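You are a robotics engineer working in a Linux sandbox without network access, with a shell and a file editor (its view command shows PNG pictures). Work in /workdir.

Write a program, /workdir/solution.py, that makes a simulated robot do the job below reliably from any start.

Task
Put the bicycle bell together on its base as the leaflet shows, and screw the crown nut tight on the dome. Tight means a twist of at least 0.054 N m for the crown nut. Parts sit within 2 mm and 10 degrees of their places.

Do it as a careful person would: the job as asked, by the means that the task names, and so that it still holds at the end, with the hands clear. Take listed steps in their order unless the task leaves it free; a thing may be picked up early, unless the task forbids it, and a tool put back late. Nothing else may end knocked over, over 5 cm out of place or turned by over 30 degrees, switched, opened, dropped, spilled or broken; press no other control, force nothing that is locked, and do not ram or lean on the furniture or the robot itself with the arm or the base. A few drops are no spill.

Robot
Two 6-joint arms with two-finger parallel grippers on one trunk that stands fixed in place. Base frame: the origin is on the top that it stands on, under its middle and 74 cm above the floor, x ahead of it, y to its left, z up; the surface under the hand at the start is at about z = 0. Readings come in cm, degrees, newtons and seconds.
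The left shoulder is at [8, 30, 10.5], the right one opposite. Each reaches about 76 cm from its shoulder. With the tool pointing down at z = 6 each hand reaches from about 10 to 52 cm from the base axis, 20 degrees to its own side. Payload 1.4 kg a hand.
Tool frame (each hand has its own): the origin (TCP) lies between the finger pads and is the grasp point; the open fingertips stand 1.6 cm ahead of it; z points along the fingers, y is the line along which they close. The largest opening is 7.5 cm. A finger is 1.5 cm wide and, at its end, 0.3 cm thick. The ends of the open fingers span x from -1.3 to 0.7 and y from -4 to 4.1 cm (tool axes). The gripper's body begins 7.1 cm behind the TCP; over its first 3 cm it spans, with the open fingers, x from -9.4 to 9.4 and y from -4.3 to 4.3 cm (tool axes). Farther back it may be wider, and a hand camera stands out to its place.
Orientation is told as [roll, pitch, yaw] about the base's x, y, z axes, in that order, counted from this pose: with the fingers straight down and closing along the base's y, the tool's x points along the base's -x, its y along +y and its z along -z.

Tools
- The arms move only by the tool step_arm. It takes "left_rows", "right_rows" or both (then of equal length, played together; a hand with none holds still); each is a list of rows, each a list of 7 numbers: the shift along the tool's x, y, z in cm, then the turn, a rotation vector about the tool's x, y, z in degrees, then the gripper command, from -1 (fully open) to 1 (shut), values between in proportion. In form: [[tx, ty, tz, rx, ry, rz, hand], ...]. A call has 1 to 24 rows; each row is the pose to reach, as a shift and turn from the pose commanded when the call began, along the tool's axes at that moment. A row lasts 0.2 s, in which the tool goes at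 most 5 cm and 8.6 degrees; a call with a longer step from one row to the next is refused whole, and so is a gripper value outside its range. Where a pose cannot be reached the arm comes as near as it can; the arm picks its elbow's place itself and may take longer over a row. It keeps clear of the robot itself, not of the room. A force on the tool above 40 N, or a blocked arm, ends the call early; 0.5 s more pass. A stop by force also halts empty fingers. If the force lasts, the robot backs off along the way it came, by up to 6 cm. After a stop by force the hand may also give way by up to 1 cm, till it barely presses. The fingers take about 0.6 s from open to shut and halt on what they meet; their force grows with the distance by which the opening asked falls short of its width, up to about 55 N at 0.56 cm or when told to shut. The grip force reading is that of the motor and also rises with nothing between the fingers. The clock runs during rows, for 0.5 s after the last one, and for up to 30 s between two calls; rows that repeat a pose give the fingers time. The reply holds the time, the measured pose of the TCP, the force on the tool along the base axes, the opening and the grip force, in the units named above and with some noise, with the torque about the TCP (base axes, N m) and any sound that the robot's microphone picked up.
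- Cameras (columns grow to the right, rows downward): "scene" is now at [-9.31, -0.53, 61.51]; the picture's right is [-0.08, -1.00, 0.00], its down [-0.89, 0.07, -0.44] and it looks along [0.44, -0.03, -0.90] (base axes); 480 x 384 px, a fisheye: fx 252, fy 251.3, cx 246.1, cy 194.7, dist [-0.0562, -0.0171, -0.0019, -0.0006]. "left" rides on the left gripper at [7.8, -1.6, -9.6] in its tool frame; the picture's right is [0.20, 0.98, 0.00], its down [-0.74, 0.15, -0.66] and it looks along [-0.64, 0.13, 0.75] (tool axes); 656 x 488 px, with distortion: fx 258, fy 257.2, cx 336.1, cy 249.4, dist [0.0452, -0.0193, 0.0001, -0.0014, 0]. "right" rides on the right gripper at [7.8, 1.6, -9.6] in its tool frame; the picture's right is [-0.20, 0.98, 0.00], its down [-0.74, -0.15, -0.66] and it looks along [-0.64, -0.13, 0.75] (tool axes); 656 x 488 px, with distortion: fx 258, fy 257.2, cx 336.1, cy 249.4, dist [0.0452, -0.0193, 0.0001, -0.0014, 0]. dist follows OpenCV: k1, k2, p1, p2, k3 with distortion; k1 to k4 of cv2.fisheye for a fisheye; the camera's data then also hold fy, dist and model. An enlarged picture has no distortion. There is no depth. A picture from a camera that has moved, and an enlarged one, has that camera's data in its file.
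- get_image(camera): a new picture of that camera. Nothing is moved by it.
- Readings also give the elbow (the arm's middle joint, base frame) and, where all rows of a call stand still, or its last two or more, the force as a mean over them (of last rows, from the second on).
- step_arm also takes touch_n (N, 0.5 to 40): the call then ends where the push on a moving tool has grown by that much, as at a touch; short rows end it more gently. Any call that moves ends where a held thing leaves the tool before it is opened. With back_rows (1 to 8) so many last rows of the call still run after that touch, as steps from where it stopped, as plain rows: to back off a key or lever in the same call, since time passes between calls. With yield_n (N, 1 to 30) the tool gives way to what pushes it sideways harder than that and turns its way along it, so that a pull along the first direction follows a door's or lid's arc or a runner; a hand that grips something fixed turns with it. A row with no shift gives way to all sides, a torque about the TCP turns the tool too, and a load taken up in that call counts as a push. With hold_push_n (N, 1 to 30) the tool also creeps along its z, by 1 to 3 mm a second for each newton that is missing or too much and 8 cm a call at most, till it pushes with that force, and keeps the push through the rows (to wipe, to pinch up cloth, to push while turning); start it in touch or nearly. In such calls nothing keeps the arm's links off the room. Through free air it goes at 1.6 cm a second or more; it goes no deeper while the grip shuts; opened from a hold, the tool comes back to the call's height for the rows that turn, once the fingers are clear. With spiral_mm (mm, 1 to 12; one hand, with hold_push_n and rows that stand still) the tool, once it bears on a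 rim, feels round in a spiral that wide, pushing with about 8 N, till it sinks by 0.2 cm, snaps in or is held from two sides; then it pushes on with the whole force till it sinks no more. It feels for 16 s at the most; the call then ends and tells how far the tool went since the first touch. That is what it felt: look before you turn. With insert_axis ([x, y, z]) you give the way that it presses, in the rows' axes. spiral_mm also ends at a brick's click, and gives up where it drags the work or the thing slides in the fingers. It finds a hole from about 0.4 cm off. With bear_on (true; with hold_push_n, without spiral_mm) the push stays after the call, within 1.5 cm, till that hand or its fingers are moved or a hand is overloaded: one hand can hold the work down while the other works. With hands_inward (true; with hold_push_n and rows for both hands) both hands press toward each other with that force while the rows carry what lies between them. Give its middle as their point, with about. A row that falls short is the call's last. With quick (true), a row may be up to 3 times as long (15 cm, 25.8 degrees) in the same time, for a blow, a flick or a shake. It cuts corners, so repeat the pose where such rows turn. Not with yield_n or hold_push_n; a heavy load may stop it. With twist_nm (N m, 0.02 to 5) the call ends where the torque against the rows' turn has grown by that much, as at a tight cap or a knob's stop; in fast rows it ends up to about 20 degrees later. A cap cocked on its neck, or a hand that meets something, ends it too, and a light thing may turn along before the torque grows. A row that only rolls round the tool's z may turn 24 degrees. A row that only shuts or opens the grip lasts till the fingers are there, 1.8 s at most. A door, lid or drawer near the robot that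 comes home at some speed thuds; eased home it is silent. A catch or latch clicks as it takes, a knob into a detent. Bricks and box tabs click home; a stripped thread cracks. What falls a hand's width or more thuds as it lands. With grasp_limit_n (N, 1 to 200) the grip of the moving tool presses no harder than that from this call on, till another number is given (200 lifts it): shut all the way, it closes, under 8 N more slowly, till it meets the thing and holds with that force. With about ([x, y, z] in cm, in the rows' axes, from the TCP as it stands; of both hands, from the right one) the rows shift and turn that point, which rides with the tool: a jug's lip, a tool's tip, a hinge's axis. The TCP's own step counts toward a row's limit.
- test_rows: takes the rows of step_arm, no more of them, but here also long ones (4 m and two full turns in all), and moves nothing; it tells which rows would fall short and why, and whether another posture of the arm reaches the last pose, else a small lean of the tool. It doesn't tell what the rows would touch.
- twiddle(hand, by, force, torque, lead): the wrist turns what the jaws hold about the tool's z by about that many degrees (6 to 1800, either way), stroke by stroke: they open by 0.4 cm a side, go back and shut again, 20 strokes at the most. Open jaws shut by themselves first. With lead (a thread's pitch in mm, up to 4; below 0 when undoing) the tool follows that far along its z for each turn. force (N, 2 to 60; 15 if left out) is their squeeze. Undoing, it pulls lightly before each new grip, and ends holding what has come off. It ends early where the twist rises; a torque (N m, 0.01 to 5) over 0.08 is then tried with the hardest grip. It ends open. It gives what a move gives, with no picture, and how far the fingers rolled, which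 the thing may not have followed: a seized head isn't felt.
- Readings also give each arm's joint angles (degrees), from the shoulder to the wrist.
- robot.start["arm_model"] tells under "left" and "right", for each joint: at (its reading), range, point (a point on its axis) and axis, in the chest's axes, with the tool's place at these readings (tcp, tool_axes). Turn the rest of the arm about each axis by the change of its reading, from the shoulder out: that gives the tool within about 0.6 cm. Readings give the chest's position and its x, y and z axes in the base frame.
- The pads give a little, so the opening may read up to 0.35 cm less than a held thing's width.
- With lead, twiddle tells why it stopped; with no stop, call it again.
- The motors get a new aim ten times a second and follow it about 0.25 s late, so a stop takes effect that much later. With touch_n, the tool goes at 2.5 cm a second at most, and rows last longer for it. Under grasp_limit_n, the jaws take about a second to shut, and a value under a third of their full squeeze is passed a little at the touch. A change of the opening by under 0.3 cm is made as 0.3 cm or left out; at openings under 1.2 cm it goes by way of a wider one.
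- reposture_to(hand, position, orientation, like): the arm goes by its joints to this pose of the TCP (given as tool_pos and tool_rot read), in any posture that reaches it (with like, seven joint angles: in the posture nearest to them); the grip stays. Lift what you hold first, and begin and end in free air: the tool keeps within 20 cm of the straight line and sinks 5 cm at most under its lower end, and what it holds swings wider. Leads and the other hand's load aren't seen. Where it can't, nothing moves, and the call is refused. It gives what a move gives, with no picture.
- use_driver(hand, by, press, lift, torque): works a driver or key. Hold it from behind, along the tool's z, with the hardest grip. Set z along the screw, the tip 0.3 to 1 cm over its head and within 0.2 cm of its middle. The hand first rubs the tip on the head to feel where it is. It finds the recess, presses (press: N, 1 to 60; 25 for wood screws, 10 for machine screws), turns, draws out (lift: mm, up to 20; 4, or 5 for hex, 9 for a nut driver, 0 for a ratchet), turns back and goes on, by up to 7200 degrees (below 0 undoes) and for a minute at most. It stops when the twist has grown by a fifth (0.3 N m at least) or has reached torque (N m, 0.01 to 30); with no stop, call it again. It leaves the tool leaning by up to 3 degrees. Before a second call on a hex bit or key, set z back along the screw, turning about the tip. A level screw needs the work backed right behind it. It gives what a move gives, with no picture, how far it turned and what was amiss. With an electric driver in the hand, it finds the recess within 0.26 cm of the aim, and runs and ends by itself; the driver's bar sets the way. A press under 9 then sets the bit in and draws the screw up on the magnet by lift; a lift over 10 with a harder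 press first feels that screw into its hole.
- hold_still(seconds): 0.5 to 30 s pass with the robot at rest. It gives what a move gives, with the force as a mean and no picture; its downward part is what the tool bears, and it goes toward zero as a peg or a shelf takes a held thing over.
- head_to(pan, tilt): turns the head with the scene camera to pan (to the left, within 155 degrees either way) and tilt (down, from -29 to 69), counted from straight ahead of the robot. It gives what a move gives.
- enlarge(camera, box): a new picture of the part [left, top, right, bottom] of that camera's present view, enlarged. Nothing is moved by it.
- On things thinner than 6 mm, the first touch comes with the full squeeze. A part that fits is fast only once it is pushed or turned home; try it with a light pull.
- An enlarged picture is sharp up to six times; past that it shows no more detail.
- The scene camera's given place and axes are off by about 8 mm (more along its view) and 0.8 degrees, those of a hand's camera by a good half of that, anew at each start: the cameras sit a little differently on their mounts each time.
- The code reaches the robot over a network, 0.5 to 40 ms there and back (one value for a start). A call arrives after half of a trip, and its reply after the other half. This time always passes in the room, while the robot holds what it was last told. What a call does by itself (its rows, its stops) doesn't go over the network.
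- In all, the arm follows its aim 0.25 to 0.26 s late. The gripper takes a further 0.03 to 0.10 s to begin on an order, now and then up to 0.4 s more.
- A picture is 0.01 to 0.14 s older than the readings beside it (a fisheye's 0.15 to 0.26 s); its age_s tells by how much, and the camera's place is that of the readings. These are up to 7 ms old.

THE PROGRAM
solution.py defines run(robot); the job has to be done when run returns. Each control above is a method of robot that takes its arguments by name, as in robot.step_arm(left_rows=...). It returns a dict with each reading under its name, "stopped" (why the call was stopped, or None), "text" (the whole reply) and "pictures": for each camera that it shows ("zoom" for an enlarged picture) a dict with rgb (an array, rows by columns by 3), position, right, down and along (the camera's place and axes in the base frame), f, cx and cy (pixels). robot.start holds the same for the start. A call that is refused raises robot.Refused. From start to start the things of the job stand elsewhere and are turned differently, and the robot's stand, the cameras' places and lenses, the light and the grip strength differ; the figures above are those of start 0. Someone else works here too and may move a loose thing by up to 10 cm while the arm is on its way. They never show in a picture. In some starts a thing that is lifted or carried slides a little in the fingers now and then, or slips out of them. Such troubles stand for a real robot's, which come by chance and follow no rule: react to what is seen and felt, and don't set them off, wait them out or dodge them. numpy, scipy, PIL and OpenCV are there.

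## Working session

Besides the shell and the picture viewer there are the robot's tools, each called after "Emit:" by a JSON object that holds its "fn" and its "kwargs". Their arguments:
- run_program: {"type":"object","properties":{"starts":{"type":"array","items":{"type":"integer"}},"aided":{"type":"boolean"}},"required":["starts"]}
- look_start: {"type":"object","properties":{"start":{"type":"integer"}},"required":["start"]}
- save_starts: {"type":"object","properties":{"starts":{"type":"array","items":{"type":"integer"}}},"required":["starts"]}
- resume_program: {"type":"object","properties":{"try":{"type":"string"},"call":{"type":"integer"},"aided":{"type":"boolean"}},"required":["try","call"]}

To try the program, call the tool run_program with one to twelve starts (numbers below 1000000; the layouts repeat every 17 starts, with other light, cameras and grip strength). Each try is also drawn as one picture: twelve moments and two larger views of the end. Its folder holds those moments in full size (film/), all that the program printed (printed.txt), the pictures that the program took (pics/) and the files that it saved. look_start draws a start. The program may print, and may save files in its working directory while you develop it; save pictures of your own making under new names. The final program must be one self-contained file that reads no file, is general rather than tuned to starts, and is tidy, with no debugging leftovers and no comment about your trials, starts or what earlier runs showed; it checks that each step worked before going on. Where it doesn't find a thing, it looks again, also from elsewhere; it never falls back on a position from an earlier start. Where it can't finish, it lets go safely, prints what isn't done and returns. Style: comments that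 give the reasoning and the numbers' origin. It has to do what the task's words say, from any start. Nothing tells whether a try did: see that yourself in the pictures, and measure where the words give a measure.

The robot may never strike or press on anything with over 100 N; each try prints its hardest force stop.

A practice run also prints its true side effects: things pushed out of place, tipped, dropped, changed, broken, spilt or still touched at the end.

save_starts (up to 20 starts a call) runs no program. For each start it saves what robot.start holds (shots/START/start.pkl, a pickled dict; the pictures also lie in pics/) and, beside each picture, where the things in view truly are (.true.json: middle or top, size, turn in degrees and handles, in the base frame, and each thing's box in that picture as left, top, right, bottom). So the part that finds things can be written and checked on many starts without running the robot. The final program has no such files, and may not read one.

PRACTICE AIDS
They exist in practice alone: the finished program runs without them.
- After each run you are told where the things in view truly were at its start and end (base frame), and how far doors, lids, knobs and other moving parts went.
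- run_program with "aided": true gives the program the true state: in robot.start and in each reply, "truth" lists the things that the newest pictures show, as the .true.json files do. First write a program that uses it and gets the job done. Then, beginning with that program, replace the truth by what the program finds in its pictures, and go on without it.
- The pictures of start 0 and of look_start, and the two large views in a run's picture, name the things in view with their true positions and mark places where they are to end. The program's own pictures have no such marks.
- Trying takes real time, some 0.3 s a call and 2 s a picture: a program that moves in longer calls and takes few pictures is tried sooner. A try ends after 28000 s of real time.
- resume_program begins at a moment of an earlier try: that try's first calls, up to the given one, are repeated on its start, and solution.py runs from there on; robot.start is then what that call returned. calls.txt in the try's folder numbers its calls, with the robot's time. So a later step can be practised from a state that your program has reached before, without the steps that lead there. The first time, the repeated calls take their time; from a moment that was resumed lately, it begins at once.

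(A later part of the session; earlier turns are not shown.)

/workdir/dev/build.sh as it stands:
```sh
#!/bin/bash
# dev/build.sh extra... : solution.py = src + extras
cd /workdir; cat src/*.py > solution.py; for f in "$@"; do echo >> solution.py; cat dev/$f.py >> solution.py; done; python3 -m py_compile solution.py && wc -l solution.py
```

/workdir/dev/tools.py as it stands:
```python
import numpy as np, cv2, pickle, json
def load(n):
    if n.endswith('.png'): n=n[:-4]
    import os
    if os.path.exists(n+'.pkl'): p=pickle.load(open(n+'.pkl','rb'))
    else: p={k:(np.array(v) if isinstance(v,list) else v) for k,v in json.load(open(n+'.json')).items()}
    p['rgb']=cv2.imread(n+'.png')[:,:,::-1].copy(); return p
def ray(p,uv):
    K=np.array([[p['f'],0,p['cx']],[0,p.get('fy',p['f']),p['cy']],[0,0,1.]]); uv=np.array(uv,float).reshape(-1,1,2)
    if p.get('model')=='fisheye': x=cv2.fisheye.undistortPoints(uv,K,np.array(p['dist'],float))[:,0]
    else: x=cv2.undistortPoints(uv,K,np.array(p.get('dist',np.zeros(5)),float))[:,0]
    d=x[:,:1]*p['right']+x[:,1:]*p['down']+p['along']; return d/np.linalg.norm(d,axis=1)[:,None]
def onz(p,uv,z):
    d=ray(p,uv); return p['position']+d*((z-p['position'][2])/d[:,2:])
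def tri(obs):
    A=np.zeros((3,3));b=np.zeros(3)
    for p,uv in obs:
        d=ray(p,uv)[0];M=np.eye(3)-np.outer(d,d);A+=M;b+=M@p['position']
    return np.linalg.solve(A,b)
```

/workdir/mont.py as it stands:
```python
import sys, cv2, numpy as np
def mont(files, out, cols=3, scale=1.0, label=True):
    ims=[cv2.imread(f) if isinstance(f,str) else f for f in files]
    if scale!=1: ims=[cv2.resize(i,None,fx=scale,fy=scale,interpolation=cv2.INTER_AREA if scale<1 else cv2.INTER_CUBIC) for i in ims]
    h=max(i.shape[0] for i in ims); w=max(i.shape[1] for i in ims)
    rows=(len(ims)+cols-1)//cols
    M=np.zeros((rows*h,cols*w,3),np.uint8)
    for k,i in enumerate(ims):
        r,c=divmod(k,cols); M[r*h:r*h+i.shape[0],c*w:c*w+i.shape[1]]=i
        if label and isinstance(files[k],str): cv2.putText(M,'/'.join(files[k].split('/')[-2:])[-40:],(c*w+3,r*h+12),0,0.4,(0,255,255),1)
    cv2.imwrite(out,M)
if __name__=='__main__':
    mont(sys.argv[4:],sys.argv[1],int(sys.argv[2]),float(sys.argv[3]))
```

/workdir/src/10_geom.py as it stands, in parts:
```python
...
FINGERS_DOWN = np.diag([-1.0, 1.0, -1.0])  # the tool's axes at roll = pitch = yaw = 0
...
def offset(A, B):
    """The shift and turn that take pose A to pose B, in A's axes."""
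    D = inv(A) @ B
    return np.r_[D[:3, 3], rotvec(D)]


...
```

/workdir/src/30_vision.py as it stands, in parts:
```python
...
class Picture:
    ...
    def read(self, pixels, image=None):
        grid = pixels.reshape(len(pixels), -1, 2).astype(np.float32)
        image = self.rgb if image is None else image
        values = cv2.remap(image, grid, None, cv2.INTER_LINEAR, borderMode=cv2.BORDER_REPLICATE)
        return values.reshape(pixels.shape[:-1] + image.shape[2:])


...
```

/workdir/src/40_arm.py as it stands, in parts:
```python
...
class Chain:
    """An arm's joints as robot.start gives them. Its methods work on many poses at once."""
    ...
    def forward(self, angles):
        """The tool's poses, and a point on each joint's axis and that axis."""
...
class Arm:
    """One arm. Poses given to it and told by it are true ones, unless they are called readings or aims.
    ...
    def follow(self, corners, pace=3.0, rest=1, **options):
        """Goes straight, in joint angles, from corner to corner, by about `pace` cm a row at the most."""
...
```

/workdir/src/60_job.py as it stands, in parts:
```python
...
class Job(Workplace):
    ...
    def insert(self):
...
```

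View /workdir/runs/020_start123/film.png

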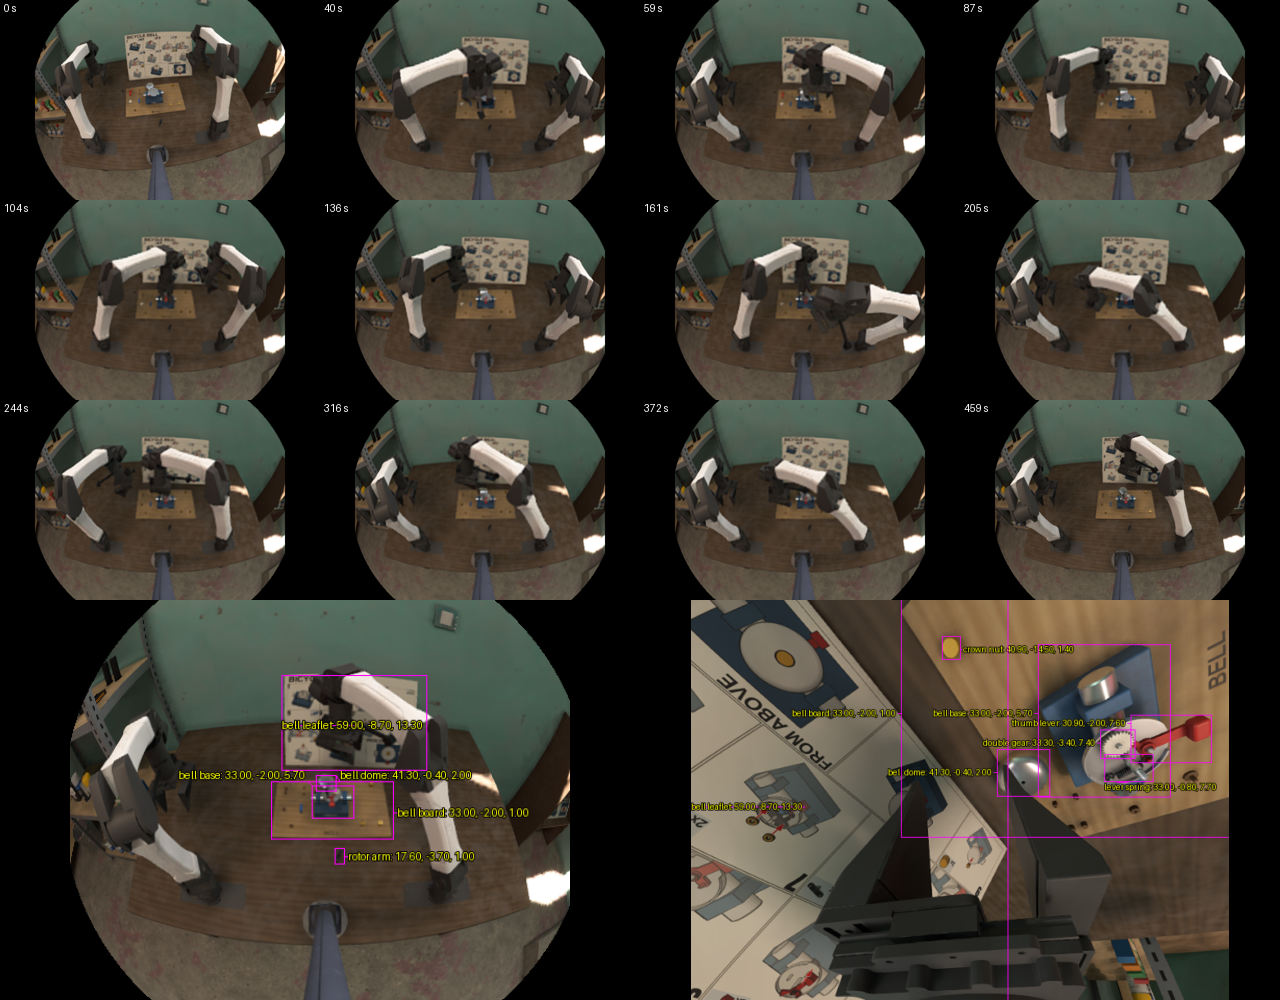

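```bash
cd /workdir && cat dev/env.py | head -30; cat > dev/trail.py <<'E'
import pickle,sys,numpy as np
np.set_printoptions(precision=1,suppress=True,linewidth=200)
def load(d):
    f=open(d+'/sights.pkl','rb'); out=[]
    while 1:
        try: out.append(pickle.load(f))
        except Exception: return out
if __name__=='__main__':
    a,b=map(float,sys.argv[2:4])
    for s in load(sys.argv[1]):
        for side,ang,t in s[7][1:]:
            if a<=t<=b: print(t,side,ang)
E
python3 dev/trail.py runs/020_start123 300 345; sed -n '/PLAN keeper/,$p' runs/020_start123/log.txt | cut -c1-330 | head -50; python3 -c "
import pickle
s=pickle.load(open('shots/0/start.pkl','rb'));print(s['arm_model']['right'])"
```

```text
import sys,glob,pickle,json,time,os; sys.path.insert(0,'/workdir')
from mont import mont
for f in sorted(glob.glob('/workdir/src/*.py')): exec(compile(open(f).read(),f,'exec'))
exec(open('/workdir/dev/tools.py').read()); exec(open('/workdir/dev/calib2.py').read())
np.set_printoptions(precision=3,suppress=True,linewidth=170)
def P_(n,camera=None):
    p=load(n)
    if 'dist' in p and p.get('model')!='fisheye':
        K=np.array([[p['f'],0,p['cx']],[0,p['fy'],p['cy']],[0,0,1.]]); p['rgb']=cv2.undistort(p['rgb'],K,np.array(p['dist'],float))
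    return Picture(p,camera_pose(p) if camera is None else camera)
class Fake:
    def __init__(s,st): s.start=pickle.load(open(f'/workdir/shots/{st}/start.pkl','rb'))
_small={}
def noted(run,n):
    """pictures of note n of a run, with the cameras as the program had them"""
    cams,name,T,T0=pickle.load(open(f'{run}/n{n:03d}.pkl','rb'))[:4]
    if run not in _small:
        fs=sorted(glob.glob(run+'/pics/*_zoom.png')); _small[run]=(fs,np.array([cv2.resize((cv2.imread(f)/255.)**.7,(40,30),interpolation=cv2.INTER_AREA).ravel() if cv2.imread(f) is not None else 0 for f in fs]))
    fs,S=_small[run]; out=[]
    for k,c in enumerate(cams):
        im=cv2.resize(cv2.imread(f'{run}/n{n:03d}_{k}.jpg')/255.,(40,30),interpolation=cv2.INTER_AREA).ravel()
        out.append(P_(fs[np.abs(S-im).sum(1).argmin()],c[0]))
    return out,T,T0
SURVEY=sorted(glob.glob('/workdir/runs/019_start*'))
def survey(d):
    out,TR=pickle.load(open(d+'/survey.pkl','rb')); pics=[]
    for n,(kind,data,cam) in enumerate(out):
        data=dict(data,rgb=cv2.imread(f'{d}/s{n:02d}.png')[:,:,::-1]); p=Picture(data,cam); p.kind=kind; p.data=data; pics.append(p)
    st=int(d.split('start')[1])%17
    for c in('scene','left','right'):
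300.0 right [-24.   -5.9 106.4  79.4  90.2 -24.3]
305.4 left [ 45.   18.5  89.3  61.7  83.9 -33.3]
310.5 left [-23.2  -5.7 106.9  78.9  89.8 -23.6]
316.0 right [ 53.4  39.1  44.1  80.1  90.8 -24. ]
318.0 right [ 60.2  54.7  36.7  77.6  90.1 -24.6]
319.1 right [ 60.2  54.7  36.7  77.6  90.1 -24.6]
320.3 right [ 60.1  56.1  31.6  76.6  90.1 -24.5]
321.4 right [ 60.1  55.9  32.   76.3  90.  -24.6]
322.4 right [ 60.   54.8  33.3  77.   89.9 -24.6]
323.5 right [ 60.1  54.8  33.7  77.   90.  -24.5]
324.4 right [ 60.   54.4  33.6  76.9  89.9 -24.6]
325.4 right [ 54.7  50.1  38.4  78.1  90.9 -24.9]
326.6 right [ 54.7  50.1  38.5  78.   90.8 -24.8]
327.5 right [ 54.6  50.   38.3  78.1  90.8 -24.9]
328.6 right [ 54.6  50.   38.3  78.2  90.8 -24.9]
329.6 right [ 54.5  49.5  37.9  78.   90.8 -24.9]
330.7 right [ 54.5  49.6  37.8  78.   90.8 -24.9]
331.7 right [ 54.5  48.7  39.   78.3  90.9 -25. ]
332.6 right [ 50.4  45.4  42.5  79.1  91.5 -24.8]
333.8 right [ 50.4  45.4  42.6  79.   91.5 -24.8]
334.8 right [ 50.2  45.2  42.   78.9  91.4 -24.9]
335.9 right [ 50.2  45.4  41.8  79.   91.4 -24.9]
336.8 right [ 50.2  45.1  41.9  79.2  91.6 -24.9]
338.0 right [ 50.2  45.   42.   79.2  91.6 -24.9]
338.9 right [ 50.1  44.2  42.4  79.   91.5 -25. ]
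340.1 right [ 41.8  38.7  49.3  80.2  92.5 -25.6]
341.7 right [ 25.4  27.5  62.5  82.   93.8 -26.3]
345.0 right [-25.1  -6.2 101.9  85.5  94.5 -25.1]
PLAN keeper link right 2.38 [32.98  7.    1.74] t1 [ 1.  5. 90.] [ 0.  5. 50.] [-0.   -0.01  0.04]
TROUBLE keeper link the right hand was stopped on its way
stopped ['time_s: 320.3', 'right hand out of reach, approached as far as the arm can: row 3 (row 3: joint 4 at its end (1 is at the shoulder); short by 0.5 cm and 0.0 degrees)', "right joints allow a turn about the tool's z of: [10.0, -90.0]"]
stopped ['time_s: 322.4', 'right hand out of reach, approached as far as the arm can: row 2 (row 2: joint 4 at its end (1 is at the shoulder); short by 0.6 cm and 0.0 degrees)', "right joints allow a turn about the tool's z of: [10.0, -90.0]"]
stopped ['time_s: 324.4', 'right hand out of reach, approached as far as the arm can: row 2 (row 2: joint 4 at its end (1 is at the shoulder); short by 0.6 cm and 0.0 degrees)', "right joints allow a turn about the tool's z of: [10.0, -90.0]"]
stopped ['time_s: 325.4', 'right hand out of reach, approached as far as the arm can: row 2 (row 2: joint 4 at its end (1 is at the shoulder); short by 1.0 cm and 1.0 degrees)', "right joints allow a turn about the tool's z of: [10.0, -90.0]"]
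TROUBLE keeper link the right hand was stopped on its way
stopped ['time_s: 327.5', 'right hand out of reach, approached as far as the arm can: row 2 (row 2: joint 4 at its end (1 is at the shoulder); short by 0.7 cm and 0.0 degrees)', "right joints allow a turn about the tool's z of: [10.0, -90.0]"]
stopped ['time_s: 329.6', 'right hand out of reach, approached as far as the arm can: row 2 (row 2: joint 4 at its end (1 is at the shoulder); short by 0.7 cm and 0.0 degrees)', "right joints allow a turn about the tool's z of: [10.0, -90.0]"]
stopped ['time_s: 331.7', 'right hand out of reach, approached as far as the arm can: row 2 (row 2: joint 4 at its end (1 is at the shoulder); short by 0.7 cm and 0.0 degrees)', "right joints allow a turn about the tool's z of: [10.0, -90.0]"]
stopped ['time_s: 332.6', 'right hand out of reach, approached as far as the arm can: row 2 (row 2: joint 4 at its end (1 is at the shoulder); short by 2.0 cm and 2.0 degrees)', "right joints allow a turn about the tool's z of: [10.0, -90.0]"]
TROUBLE keeper link the right hand was stopped on its way
stopped ['time_s: 334.8', 'right hand out of reach, approached as far as the arm can: row 2 (row 2: joint 4 at its end (1 is at the shoulder); short by 0.7 cm and 0.0 degrees)', "right joints allow a turn about the tool's z of: [10.0, -90.0]"]
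stopped ['time_s: 336.8', 'right hand out of reach, approached as far as the arm can: row 2 (row 2: joint 4 at its end (1 is at the shoulder); short by 0.7 cm and 0.0 degrees)', "right joints allow a turn about the tool's z of: [10.0, -90.0]"]
stopped ['time_s: 338.9', 'right hand out of reach, approached as far as the arm can: row 2 (row 2: joint 4 at its end (1 is at the shoulder); short by 0.6 cm and 0.0 degrees)', "right joints allow a turn about the tool's z of: [10.0, -90.0]"]
stopped ['time_s: 340.1', 'right hand out of reach, approached as far as the arm can: row 3 (row 3: joint 4 at its end (1 is at the shoulder); short by 1.9 cm and 2.0 degrees)', "right joints allow a turn about the tool's z of: [10.0, -90.0]"]
TROUBLE keeper link the right hand was stopped on its way
stopped ['time_s: 341.7', 'right hand out of reach, approached as far as the arm can: row 5 (row 5: joint 4 at its end (1 is at the shoulder); short by 1.8 cm and 3.0 degrees)', "right joints allow a turn about the tool's z of: [20.0, -90.0]"]
TROUBLE keeper link the right hand was stopped on its way
TROUBLE keeper link the right hand was stopped on its way
#130 t346 c66 check base  sup 0.73 n 248 [ 0.02 -0.01 -0.    0.   -0.    0.01]
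still keeper link 1.1
still rotor arm 0.97
still first striker ring 1.36
still second striker ring 1.43
still bell dome 0.61
still crown nut 1.36
#131 t355 c67 base right sup 0.52 n 239 [-0.34 -0.26 -1.19 -2.05 -1.38  2.03]
#132 t355 c68 inspect keeper link 1.29 t0 sup 0.98 n 375 [ 0.11  0.37  1.05  0.02  0.01 -0.09]
PLAN keeper link right 3.05 [33.09  7.37  2.77] t0 [ 0. -0. 90.] [ 0.  0. 50.] [ 0.    0.   -0.04]
#133 t357 c68 part keeper link sup 0.98 n 375 [-0.06 -0.04 -0.39  0.    0.    0.5 ]
#134 t364 c68 part keeper link sup 0.99 n 375 [ 0.03 -0.09 -0.33 -0.01  0.   -0.05]
#135 t371 c68 part keeper link sup 0.99 n 375 [ 0.01  0.08 -0.14  0.    0.    0.14]
#136 t378 c69 part keeper link sup 0.99 n 375 [-0.03  0.13 -0.21 -0.01  0.    0.01]
#137 t384 c69 part keeper link sup 0.99 n 375 [-0.    0.07 -0.2  -0.02 -0.    0.04]
#138 t391 c69 part keeper link sup 0.99 n 375 [ 0.07  0.07 -0.2  -0.    0.01 -0.13]
#139 t398 c69 part keeper link sup 0.99 n 375 [ 0.01  0.16 -0.2  -0.01 -0.    0.15]
#140 t405 c69 part keeper link sup 0.99 n 375 [ 0.1   0.1  -0.15  0.    0.   -0.06]
#141 t412 c69 part keeper link sup 0.99 n 375 [-0.01  0.11 -0.17 -0.01 -0.    0.11]
#142 t418 c69 part keeper link sup 0.99 n 375 [ 0.03  0.12 -0.2   0.01  0.   -0.05]
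TROUBLE keeper link the fingers don't get around the keeper link
#143 t428 c70 check base  sup 0.73 n 248 [ 0.02 -0.01 -0.    0.   -0.    0.01]
still keeper link 1.1
still rotor arm 0.97
still first striker ring 1.36
still second striker ring 1.43
still bell dome 0.63
still crown nut 1.35
#144 t437 c71 base right sup 0.83 n 186 [-0.06  0.05  0.4   0.19 -0.76 -0.18]
#145 t437 c72 inspect keeper link 1.31 t0 sup 0.97 n 375 [ 0.09 -0.03 -0.57  0.21 -0.1   0.56]
{'at': [0.23, 24.88, 0.0, 72.81, 82.16, 89.83, 0.38], 'range': [[-148.0, 173.0], [-88.0, 118.0], [0.0, 0.0], [2.0, 175.0], [-88.0, 88.0], [2.0, 178.0], [-118.0, 118.0]], 'point': [[6.0, -30.0, -4.09], [8.0, -29.99, 0.0], [8.0, -29.99, 0.0], [19.11, -29.94, 23.95], [44.19, -29.84, 26.62], [48.16, -29.83, 19.23], [44.22, -29.84, 15.69]], 'axis': [[0.0, 0.0, 1.0], [-0.004, 1.0, 0.0], [0.0, 0.0, 0.0], [-0.004, 1.0, 0.0], [-0.004, 1.0, 0.0], [-1.0, -0.004, -0.0026], [0.0025, 0.003, -1.0]], 'slides': [False, False, False, False, False, False, False], 'tcp': [39.85, -29.78, 2.58], 'tool_axes': [[-1.0, 0.0027, -0.0025], [0.0027, 1.0, 0.003], [0.0025, 0.003, -1.0]]}
```

```bash
cd /workdir && cat > dev/t1.py <<'E'
exec(open('dev/env.py').read())
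sys.path.insert(0,'dev'); from trail import load as ld
S=ld('runs/020_start123'); st=pickle.load(open('shots/4/start.pkl','rb')); ch=Chain(st,'right')
rp=lambda T:Rotation.from_matrix(T[:3,:3]@FINGERS_DOWN).as_euler('xyz',degrees=True).round(1)
for s in S:
    for side,ang,t in s[7][1:]:
        if side=='right' and (195<t<222 or 255<t<360):
            T=ch.forward(ang)[0][0]; print(t,ang.round(1),T[:3,3].round(2),rp(T))
    if s[0]=='right' and 195<s[7][-1][2]<360: print('   sight tool',s[2][:3,3].round(2),rp(s[2]),'fit',offset(s[4],s[3]).round(2))
E
python3 dev/t1.py; grep -n "base right" runs/020_start123/log.txt | sed -n 1,8p
```

```text
199.8 [ 45.5  38.6  47.9  80.3  87.5 -75.6] [41.4  1.1 14.7] [-12.1  -5.6 122. ]
202.6 [ 64.6  50.3  43.1  79.2  86.6 -89.7] [30.6 13.9  7.8] [ -7.4  -3.4 154.8]
203.9 [ 64.9  49.   50.5  73.5  86.6 -89.5] [30.3 13.8  5.6] [ -6.9  -3.4 154.8]
205.0 [ 65.2  48.4  51.7  72.9  86.7 -89.3] [30.  13.8  5.5] [ -6.9  -3.4 154.9]
206.1 [ 65.3  48.7  53.3  71.2  86.7 -89.2] [30.  13.8  4.6] [ -6.8  -3.4 154.9]
207.0 [ 65.3  47.6  55.6  69.6  86.8 -89.1] [29.9 13.7  4.5] [ -7.2  -3.3 154.9]
207.9 [ 65.3  47.6  55.3  69.8  86.8 -89.2] [29.9 13.8  4.6] [ -7.3  -3.3 155. ]
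209.8 [ 65.5  47.6  55.1  70.   87.1 -88.8] [29.9 13.8  4.7] [ -7.3  -3.  154.7]
211.2 [ 65.3  47.8  50.9  73.7  87.1 -88.9] [30.  13.8  6.4] [ -7.5  -3.  154.6]
215.5 [ 50.7  26.7  68.5  77.3  87.3 -41.8] [32.2 -1.4 13.5] [-3.  -7.4 92.8]
   sight tool [34.2 -2.8 13. ] [-0.1 -0.2 97.7] fit [-0.2 -0.2 -0.  -0.6 -0.6 -0.3]
221.5 [ 50.2  26.8  72.   74.4  85.9 -42.1] [32.1 -1.4 11.8] [-1.5 -7.8 92.6]
   sight tool [34.3 -2.7 11.1] [ 1.7 -1.5 98. ] fit [-0.1 -0.1 -0.  -0.3 -0.1 -0.1]
   sight tool [34.3 -2.6 10. ] [ 1.7 -1.5 98.1] fit [-0.1 -0.1  0.  -0.1 -0.2 -0.1]
   sight tool [34.4 -2.5 10.1] [ 1.2 -1.9 98.2] fit [-0.1 -0.   0.  -0.2 -0.1 -0. ]
   sight tool [34.3 -2.6 10.1] [ 1.2 -2.1 98.3] fit [-0.1  0.  -0.  -0.2 -0.   0.1]
   sight tool [34.3 -2.5 10.1] [ 1.2 -1.8 97.9] fit [-0.1  0.  -0.  -0.1 -0.   0.2]
   sight tool [34.4 -2.6 10. ] [ 1.2 -1.9 98.2] fit [-0.  -0.1 -0.  -0.  -0.1 -0. ]
255.6 [ 50.5  26.   76.7  70.1  85.8 -42.4] [31.9 -1.3 10.3] [-1.9 -8.2 93.3]
   sight tool [34.3 -2.6  9.8] [ 1.4 -1.8 98.2] fit [ 0.  -0.   0.  -0.  -0.1 -0. ]
257.0 [ 50.6  26.1  76.8  69.8  85.9 -42.3] [31.9 -1.2 10.2] [-1.9 -8.2 93.3]
   sight tool [34.3 -2.5  9.6] [ 1.4 -1.8 98.2] fit [-0.1  0.1 -0.  -0.1  0.  -0. ]
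258.6 [ 50.5  26.2  77.9  68.7  85.8 -42.4] [32.  -1.2  9.6] [-1.8 -8.1 93.3]
   sight tool [34.4 -2.6  9.1] [ 1.5 -1.7 98.2] fit [ 0.  -0.1  0.  -0.  -0.1 -0. ]
260.4 [ 50.6  26.4  77.7  68.8  85.9 -42.4] [32.  -1.2  9.6] [-1.8 -8.  93.3]
262.4 [ 50.4  26.9  68.8  77.   85.8 -42.5] [32.1 -1.2 13.2] [-1.9 -8.2 93.3]
   sight tool [34.3 -2.5 12.7] [ 1.3 -1.5 98.3] fit [-0.1 -0.  -0.  -0.3 -0.1 -0. ]
264.5 [ 50.4  26.8  68.8  76.9  85.9 -42.5] [32.1 -1.2 13.2] [-2.  -8.2 93.4]
265.8 [ 50.3  27.4  64.6  80.6  85.9 -42.6] [32.1 -1.4 14.7] [-2.  -8.2 93.3]
274.4 [-24.2  -5.9 106.3  79.7  90.  -24.4] [ 23.9 -40.   14.2] [0.1 0.2 0.3]
280.0 [ 41.4  12.4  85.1  65.2  69.  -55.8] [32.5 -3.2 15.2] [ -3.4 -26.8 101.2]
   sight tool [34.4 -4.  14.1] [  0.  -21.6 104.7] fit [-0.1  0.1  0.1 -0.2 -0.1  0.3]
   sight tool [34.5 -4.1 14.1] [  0.1 -21.7 104.5] fit [-0.  -0.  -0.  -0.1 -0.  -0.1]
300.0 [-24.   -5.9 106.4  79.4  90.2 -24.3] [ 23.9 -40.   14.2] [-0.2  0.   0.3]
316.0 [ 53.4  39.1  44.1  80.1  90.8 -24. ] [34.7  5.1 15.7] [ -7.7 -14.9  78.2]
318.0 [ 60.2  54.7  36.7  77.6  90.1 -24.6] [31.9 11.5  6.8] [ -4.7 -10.   85.2]
319.1 [ 60.2  54.7  36.7  77.6  90.1 -24.6] [31.9 11.5  6.8] [ -4.7 -10.   85.2]
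320.3 [ 60.1  56.1  31.6  76.6  90.1 -24.5] [32.9 13.1  8. ] [ -6.7 -14.2  85.5]
321.4 [ 60.1  55.9  32.   76.3  90.  -24.6] [32.9 13.1  8. ] [ -6.7 -14.3  85.5]
322.4 [ 60.   54.8  33.3  77.   89.9 -24.6] [32.6 12.5  8.2] [ -6.2 -13.5  85.4]
323.5 [ 60.1  54.8  33.7  77.   90.  -24.5] [32.5 12.5  8.1] [ -6.1 -13.2  85.3]
324.4 [ 60.   54.4  33.6  76.9  89.9 -24.6] [32.6 12.5  8.5] [ -6.3 -13.7  85.4]
325.4 [ 54.7  50.1  38.4  78.1  90.9 -24.9] [35.6  8.2  9.8] [ -6.5 -11.8  80.2]
326.6 [ 54.7  50.1  38.5  78.   90.8 -24.8] [35.6  8.2  9.8] [ -6.4 -11.8  80.1]
327.5 [ 54.6  50.   38.3  78.1  90.8 -24.9] [35.6  8.2  9.9] [ -6.5 -12.   80.1]
328.6 [ 54.6  50.   38.3  78.2  90.8 -24.9] [35.6  8.2 10. ] [ -6.5 -12.   80.1]
329.6 [ 54.5  49.5  37.9  78.   90.8 -24.9] [35.9  8.2 10.5] [ -7.  -12.9  80.1]
330.7 [ 54.5  49.6  37.8  78.   90.8 -24.9] [35.9  8.2 10.5] [ -7.  -12.9  80.1]
331.7 [ 54.5  48.7  39.   78.3  90.9 -25. ] [35.6  7.8 10.7] [ -6.8 -12.3  80.1]
332.6 [ 50.4  45.4  42.5  79.1  91.5 -24.8] [37.4  4.4 11.6] [ -6.8 -11.1  75.7]
333.8 [ 50.4  45.4  42.6  79.   91.5 -24.8] [37.4  4.4 11.6] [ -6.8 -11.1  75.7]
334.8 [ 50.2  45.2  42.   78.9  91.4 -24.9] [37.7  4.5 12. ] [ -7.2 -12.   75.7]
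335.9 [ 50.2  45.4  41.8  79.   91.4 -24.9] [37.7  4.5 12. ] [ -7.2 -11.9  75.7]
336.8 [ 50.2  45.1  41.9  79.2  91.6 -24.9] [37.6  4.4 12.2] [ -7.3 -11.8  75.7]
338.0 [ 50.2  45.   42.   79.2  91.6 -24.9] [37.6  4.4 12.2] [ -7.3 -11.8  75.7]
338.9 [ 50.1  44.2  42.4  79.   91.5 -25. ] [37.6  4.3 12.7] [ -7.5 -12.4  75.7]
340.1 [ 41.8  38.7  49.3  80.2  92.5 -25.6] [40.4 -2.8 13.7] [-7.4 -9.5 67.8]
341.7 [ 25.4  27.5  62.5  82.   93.8 -26.3] [ 41.7 -16.4  15.7] [-7.  -5.5 51.7]
345.0 [-25.1  -6.2 101.9  85.5  94.5 -25.1] [ 22.4 -41.2  16.6] [-3.6  3.  -0. ]
346.2 [-24.4  -6.1 106.5  81.9  89.8 -24.1] [ 22.9 -39.6  14.3] [ 1.2  2.1 -0.2]
353.1 [ 50.6  40.6  39.7  79.1  83.8 -11.9] [35.   6.7 16.6] [  1.6 -21.4  63.3]
354.8 [ 57.9  41.5  50.5  72.7  83.8 -10.7] [29.8  9.8 11.1] [  3.2 -16.2  69. ]
   sight tool [32.1  8.1  9.9] [ 1.9 -8.6 74.4] fit [-0.3 -0.3 -1.2 -2.  -1.4  2. ]
357.3 [ 60.6  49.4  44.3  79.   86.1 -23.7] [29.1  9.7  7.7] [ 0.6 -8.3 84.5]
358.6 [ 60.6  48.2  50.1  74.5  85.9 -24.1] [29.   9.6  6.1] [ 0.8 -8.3 84.9]
359.5 [ 60.3  47.3  52.   73.4  87.7 -24.5] [29.6  9.1  5.9] [-0.9 -7.6 85. ]
20:#20 t56 c28 base right sup 0.26 n 278 [ 1.21  3.29  1.14 -1.3   0.61 -5.  ]
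22:#21 t59 c28 base right sup 0.38 n 330 [-0.58  2.15  1.34  3.69 -2.09 -5.41]
24:#22 t63 c29 base right sup 0.78 n 405 [-0.21  1.38  1.37  5.31 -3.57 -5.26]
25:#23 t66 c29 base right sup 0.80 n 340 [-0.22  0.21  0.32  1.79 -0.26 -0.09]
26:#24 t68 c29 base right sup 0.79 n 369 [0.07 0.08 0.28 0.59 0.13 0.34]
27:#25 t71 c29 base right sup 0.77 n 370 [ 0.19 -0.01  0.11 -0.05 -0.04  0.11]
46:#33 t103 c34 base right sup 0.80 n 222 [ 0.16  0.09  0.16 -0.51 -0.45  0.08]
51:#36 t106 c35 base right sup 0.77 n 215 [-0.   -0.05  0.01 -0.09 -0.03  0.06]
```

```bash
cd /workdir && cat > dev/x4.py <<'E'
np.set_printoptions(precision=1,suppress=True,linewidth=200)
def run(robot):
    f=open('log.txt','w')
    for side in('right','left'):
        arm=Arm(robot,side); last=[None]; rd=arm.read
        def read(reply): last[0]=reply; rd(reply)
        arm.read=read
        print(side,np.round(arm.chain.rest,1),file=f)
        o=arm.outward
        for j2,j3 in((25,70),(38,48),(50,38)):
          for j6 in (0,-60):
            for j4 in(70,76,80,84,87):
                q=np.array([25*o,j2,j3,j4,90,j6*-o]); ok=arm.follow([q],rest=2); r=last[0]
                print(side,q,ok,'ik',arm.angles-q,'read',np.delete(r[side+'_joint angles'],2)-q,'F',np.array(r[side+'_ft_force']),np.array(r[side+'_ft_torque'])*10,arm.reading[:3,3],r['stopped'],file=f,flush=True)
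E
dev/build.sh x4
```

```text
2151 solution.py
```

Emit:
{"fn": "run_program", "kwargs": {"starts": [123,128,124,121]}}

```text
start 123: the program ran to its end; ended at 93 s after 60 calls; force stops 0; side effects: none; picture: runs/021_start123/film.png
truly, at the start (base frame, cm): thumb lever middle [38.7, 11.5, 2.2], turned -90.0 degrees; lever spring middle [41.7, 17.0, 0.3], turned -139.0 degrees; rotor arm middle [17.6, -3.7, 1.0], turned 156.0 degrees; bell dome middle [41.3, -0.4, 2.0], turned 96.0 degrees; crown nut middle [40.9, -14.5, 1.4], turned 45.0 degrees; bell leaflet middle [59.0, -8.7, 13.3], turned -92.0 degrees; bell base middle [33.0, -2.0, 5.6], turned -90.0 degrees; bell board middle [33.0, -2.0, 1.0], turned -90.0 degrees
truly, at the end (base frame, cm): thumb lever middle [38.7, 11.5, 2.2], turned -90.0 degrees; lever spring middle [41.7, 17.0, 0.3], turned -139.0 degrees; rotor arm middle [17.6, -3.7, 1.0], turned 156.0 degrees; bell dome middle [41.3, -0.4, 2.0], turned 96.0 degrees; bell base middle [33.0, -2.0, 5.6], turned -90.0 degrees; bell leaflet middle [59.9, -8.8, 13.3], turned -94.0 degrees; bell board middle [33.0, -2.0, 1.0], turned -90.0 degrees

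start 128: the program ran to its end; ended at 92 s after 60 calls; force stops 0; side effects: none; picture: runs/021_start128/film.png
truly, at the start (base frame, cm): lever spring middle [38.8, 7.7, 0.3], turned 74.0 degrees; rotor arm middle [20.7, -10.2, 1.9], turned -64.0 degrees; bell dome middle [29.2, -17.8, 2.0], turned 12.0 degrees; crown nut middle [36.3, -29.8, 0.5], turned -20.0 degrees; bell leaflet middle [52.8, -11.4, 13.3], turned -87.0 degrees; bell base middle [28.0, -7.0, 5.7], turned -90.0 degrees; bell board middle [28.0, -7.0, 1.0], turned -90.0 degrees; inner tube box middle [39.0, 70.0, -4.8], turned -97.0 degrees
truly, at the end (base frame, cm): lever spring middle [38.8, 7.7, 0.3], turned 74.0 degrees; rotor arm middle [20.7, -10.2, 1.9], turned -64.0 degrees; bell dome middle [29.2, -17.8, 2.0], turned 12.0 degrees; bell leaflet middle [57.1, -11.2, 13.3], turned -97.0 degrees; bell base middle [28.0, -7.0, 5.7], turned -90.0 degrees; bell board middle [28.0, -7.0, 1.0], turned -90.0 degrees

start 124: the program ran to its end; ended at 93 s after 60 calls; force stops 0; side effects: none; picture: runs/021_start124/film.png
truly, at the start (base frame, cm): rotor arm middle [22.0, -7.1, 1.0], turned -135.0 degrees; bell dome middle [31.0, -31.9, 1.1], turned 55.0 degrees; crown nut middle [36.1, 8.6, 0.5], turned -165.0 degrees; bell base middle [33.0, -12.0, 5.7], turned -90.0 degrees; bell board middle [33.0, -12.0, 1.0], turned -90.0 degrees; bell leaflet middle [58.8, -5.1, 13.3], turned -95.0 degrees; inner tube box middle [44.0, 65.0, -4.8], turned -97.0 degrees
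truly, at the end (base frame, cm): rotor arm middle [22.0, -7.1, 1.0], turned -135.0 degrees; bell dome middle [31.0, -31.9, 1.1], turned 55.0 degrees; crown nut middle [36.1, 8.6, 0.5], turned -165.0 degrees; bell leaflet middle [58.8, -5.1, 13.3], turned -95.0 degrees; bell base middle [33.0, -12.0, 5.7], turned -90.0 degrees; bell board middle [33.0, -12.0, 1.0], turned -90.0 degrees

start 121: the program ran to its end; ended at 94 s after 60 calls; force stops 0; side effects: none; picture: runs/021_start121/film.png
truly, at the start (base frame, cm): thumb lever middle [38.7, 6.5, 2.2], turned -90.0 degrees; lever spring middle [42.2, 14.9, 0.3], turned 38.0 degrees; rotor arm middle [20.5, -11.0, 1.0], turned -133.0 degrees; bell dome middle [36.4, -18.5, 2.0], turned -56.0 degrees; crown nut middle [32.1, -26.5, 0.5], turned -144.0 degrees; bell base middle [33.0, -7.0, 5.6], turned -90.0 degrees; bell board middle [33.0, -7.0, 1.0], turned -90.0 degrees; bell leaflet middle [56.7, -4.8, 13.3], turned -93.0 degrees; inner tube box middle [44.0, 70.0, -4.8], turned -97.0 degrees
truly, at the end (base frame, cm): thumb lever middle [38.7, 6.5, 2.2], turned -90.0 degrees; lever spring middle [42.2, 14.9, 0.3], turned 38.0 degrees; rotor arm middle [20.5, -11.0, 1.0], turned -133.0 degrees; bell dome middle [36.4, -18.5, 2.0], turned -56.0 degrees; bell leaflet middle [58.4, -5.2, 13.3], turned -98.0 degrees; bell base middle [33.0, -7.0, 5.6], turned -90.0 degrees; bell board middle [33.0, -7.0, 1.0], turned -90.0 degrees
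```

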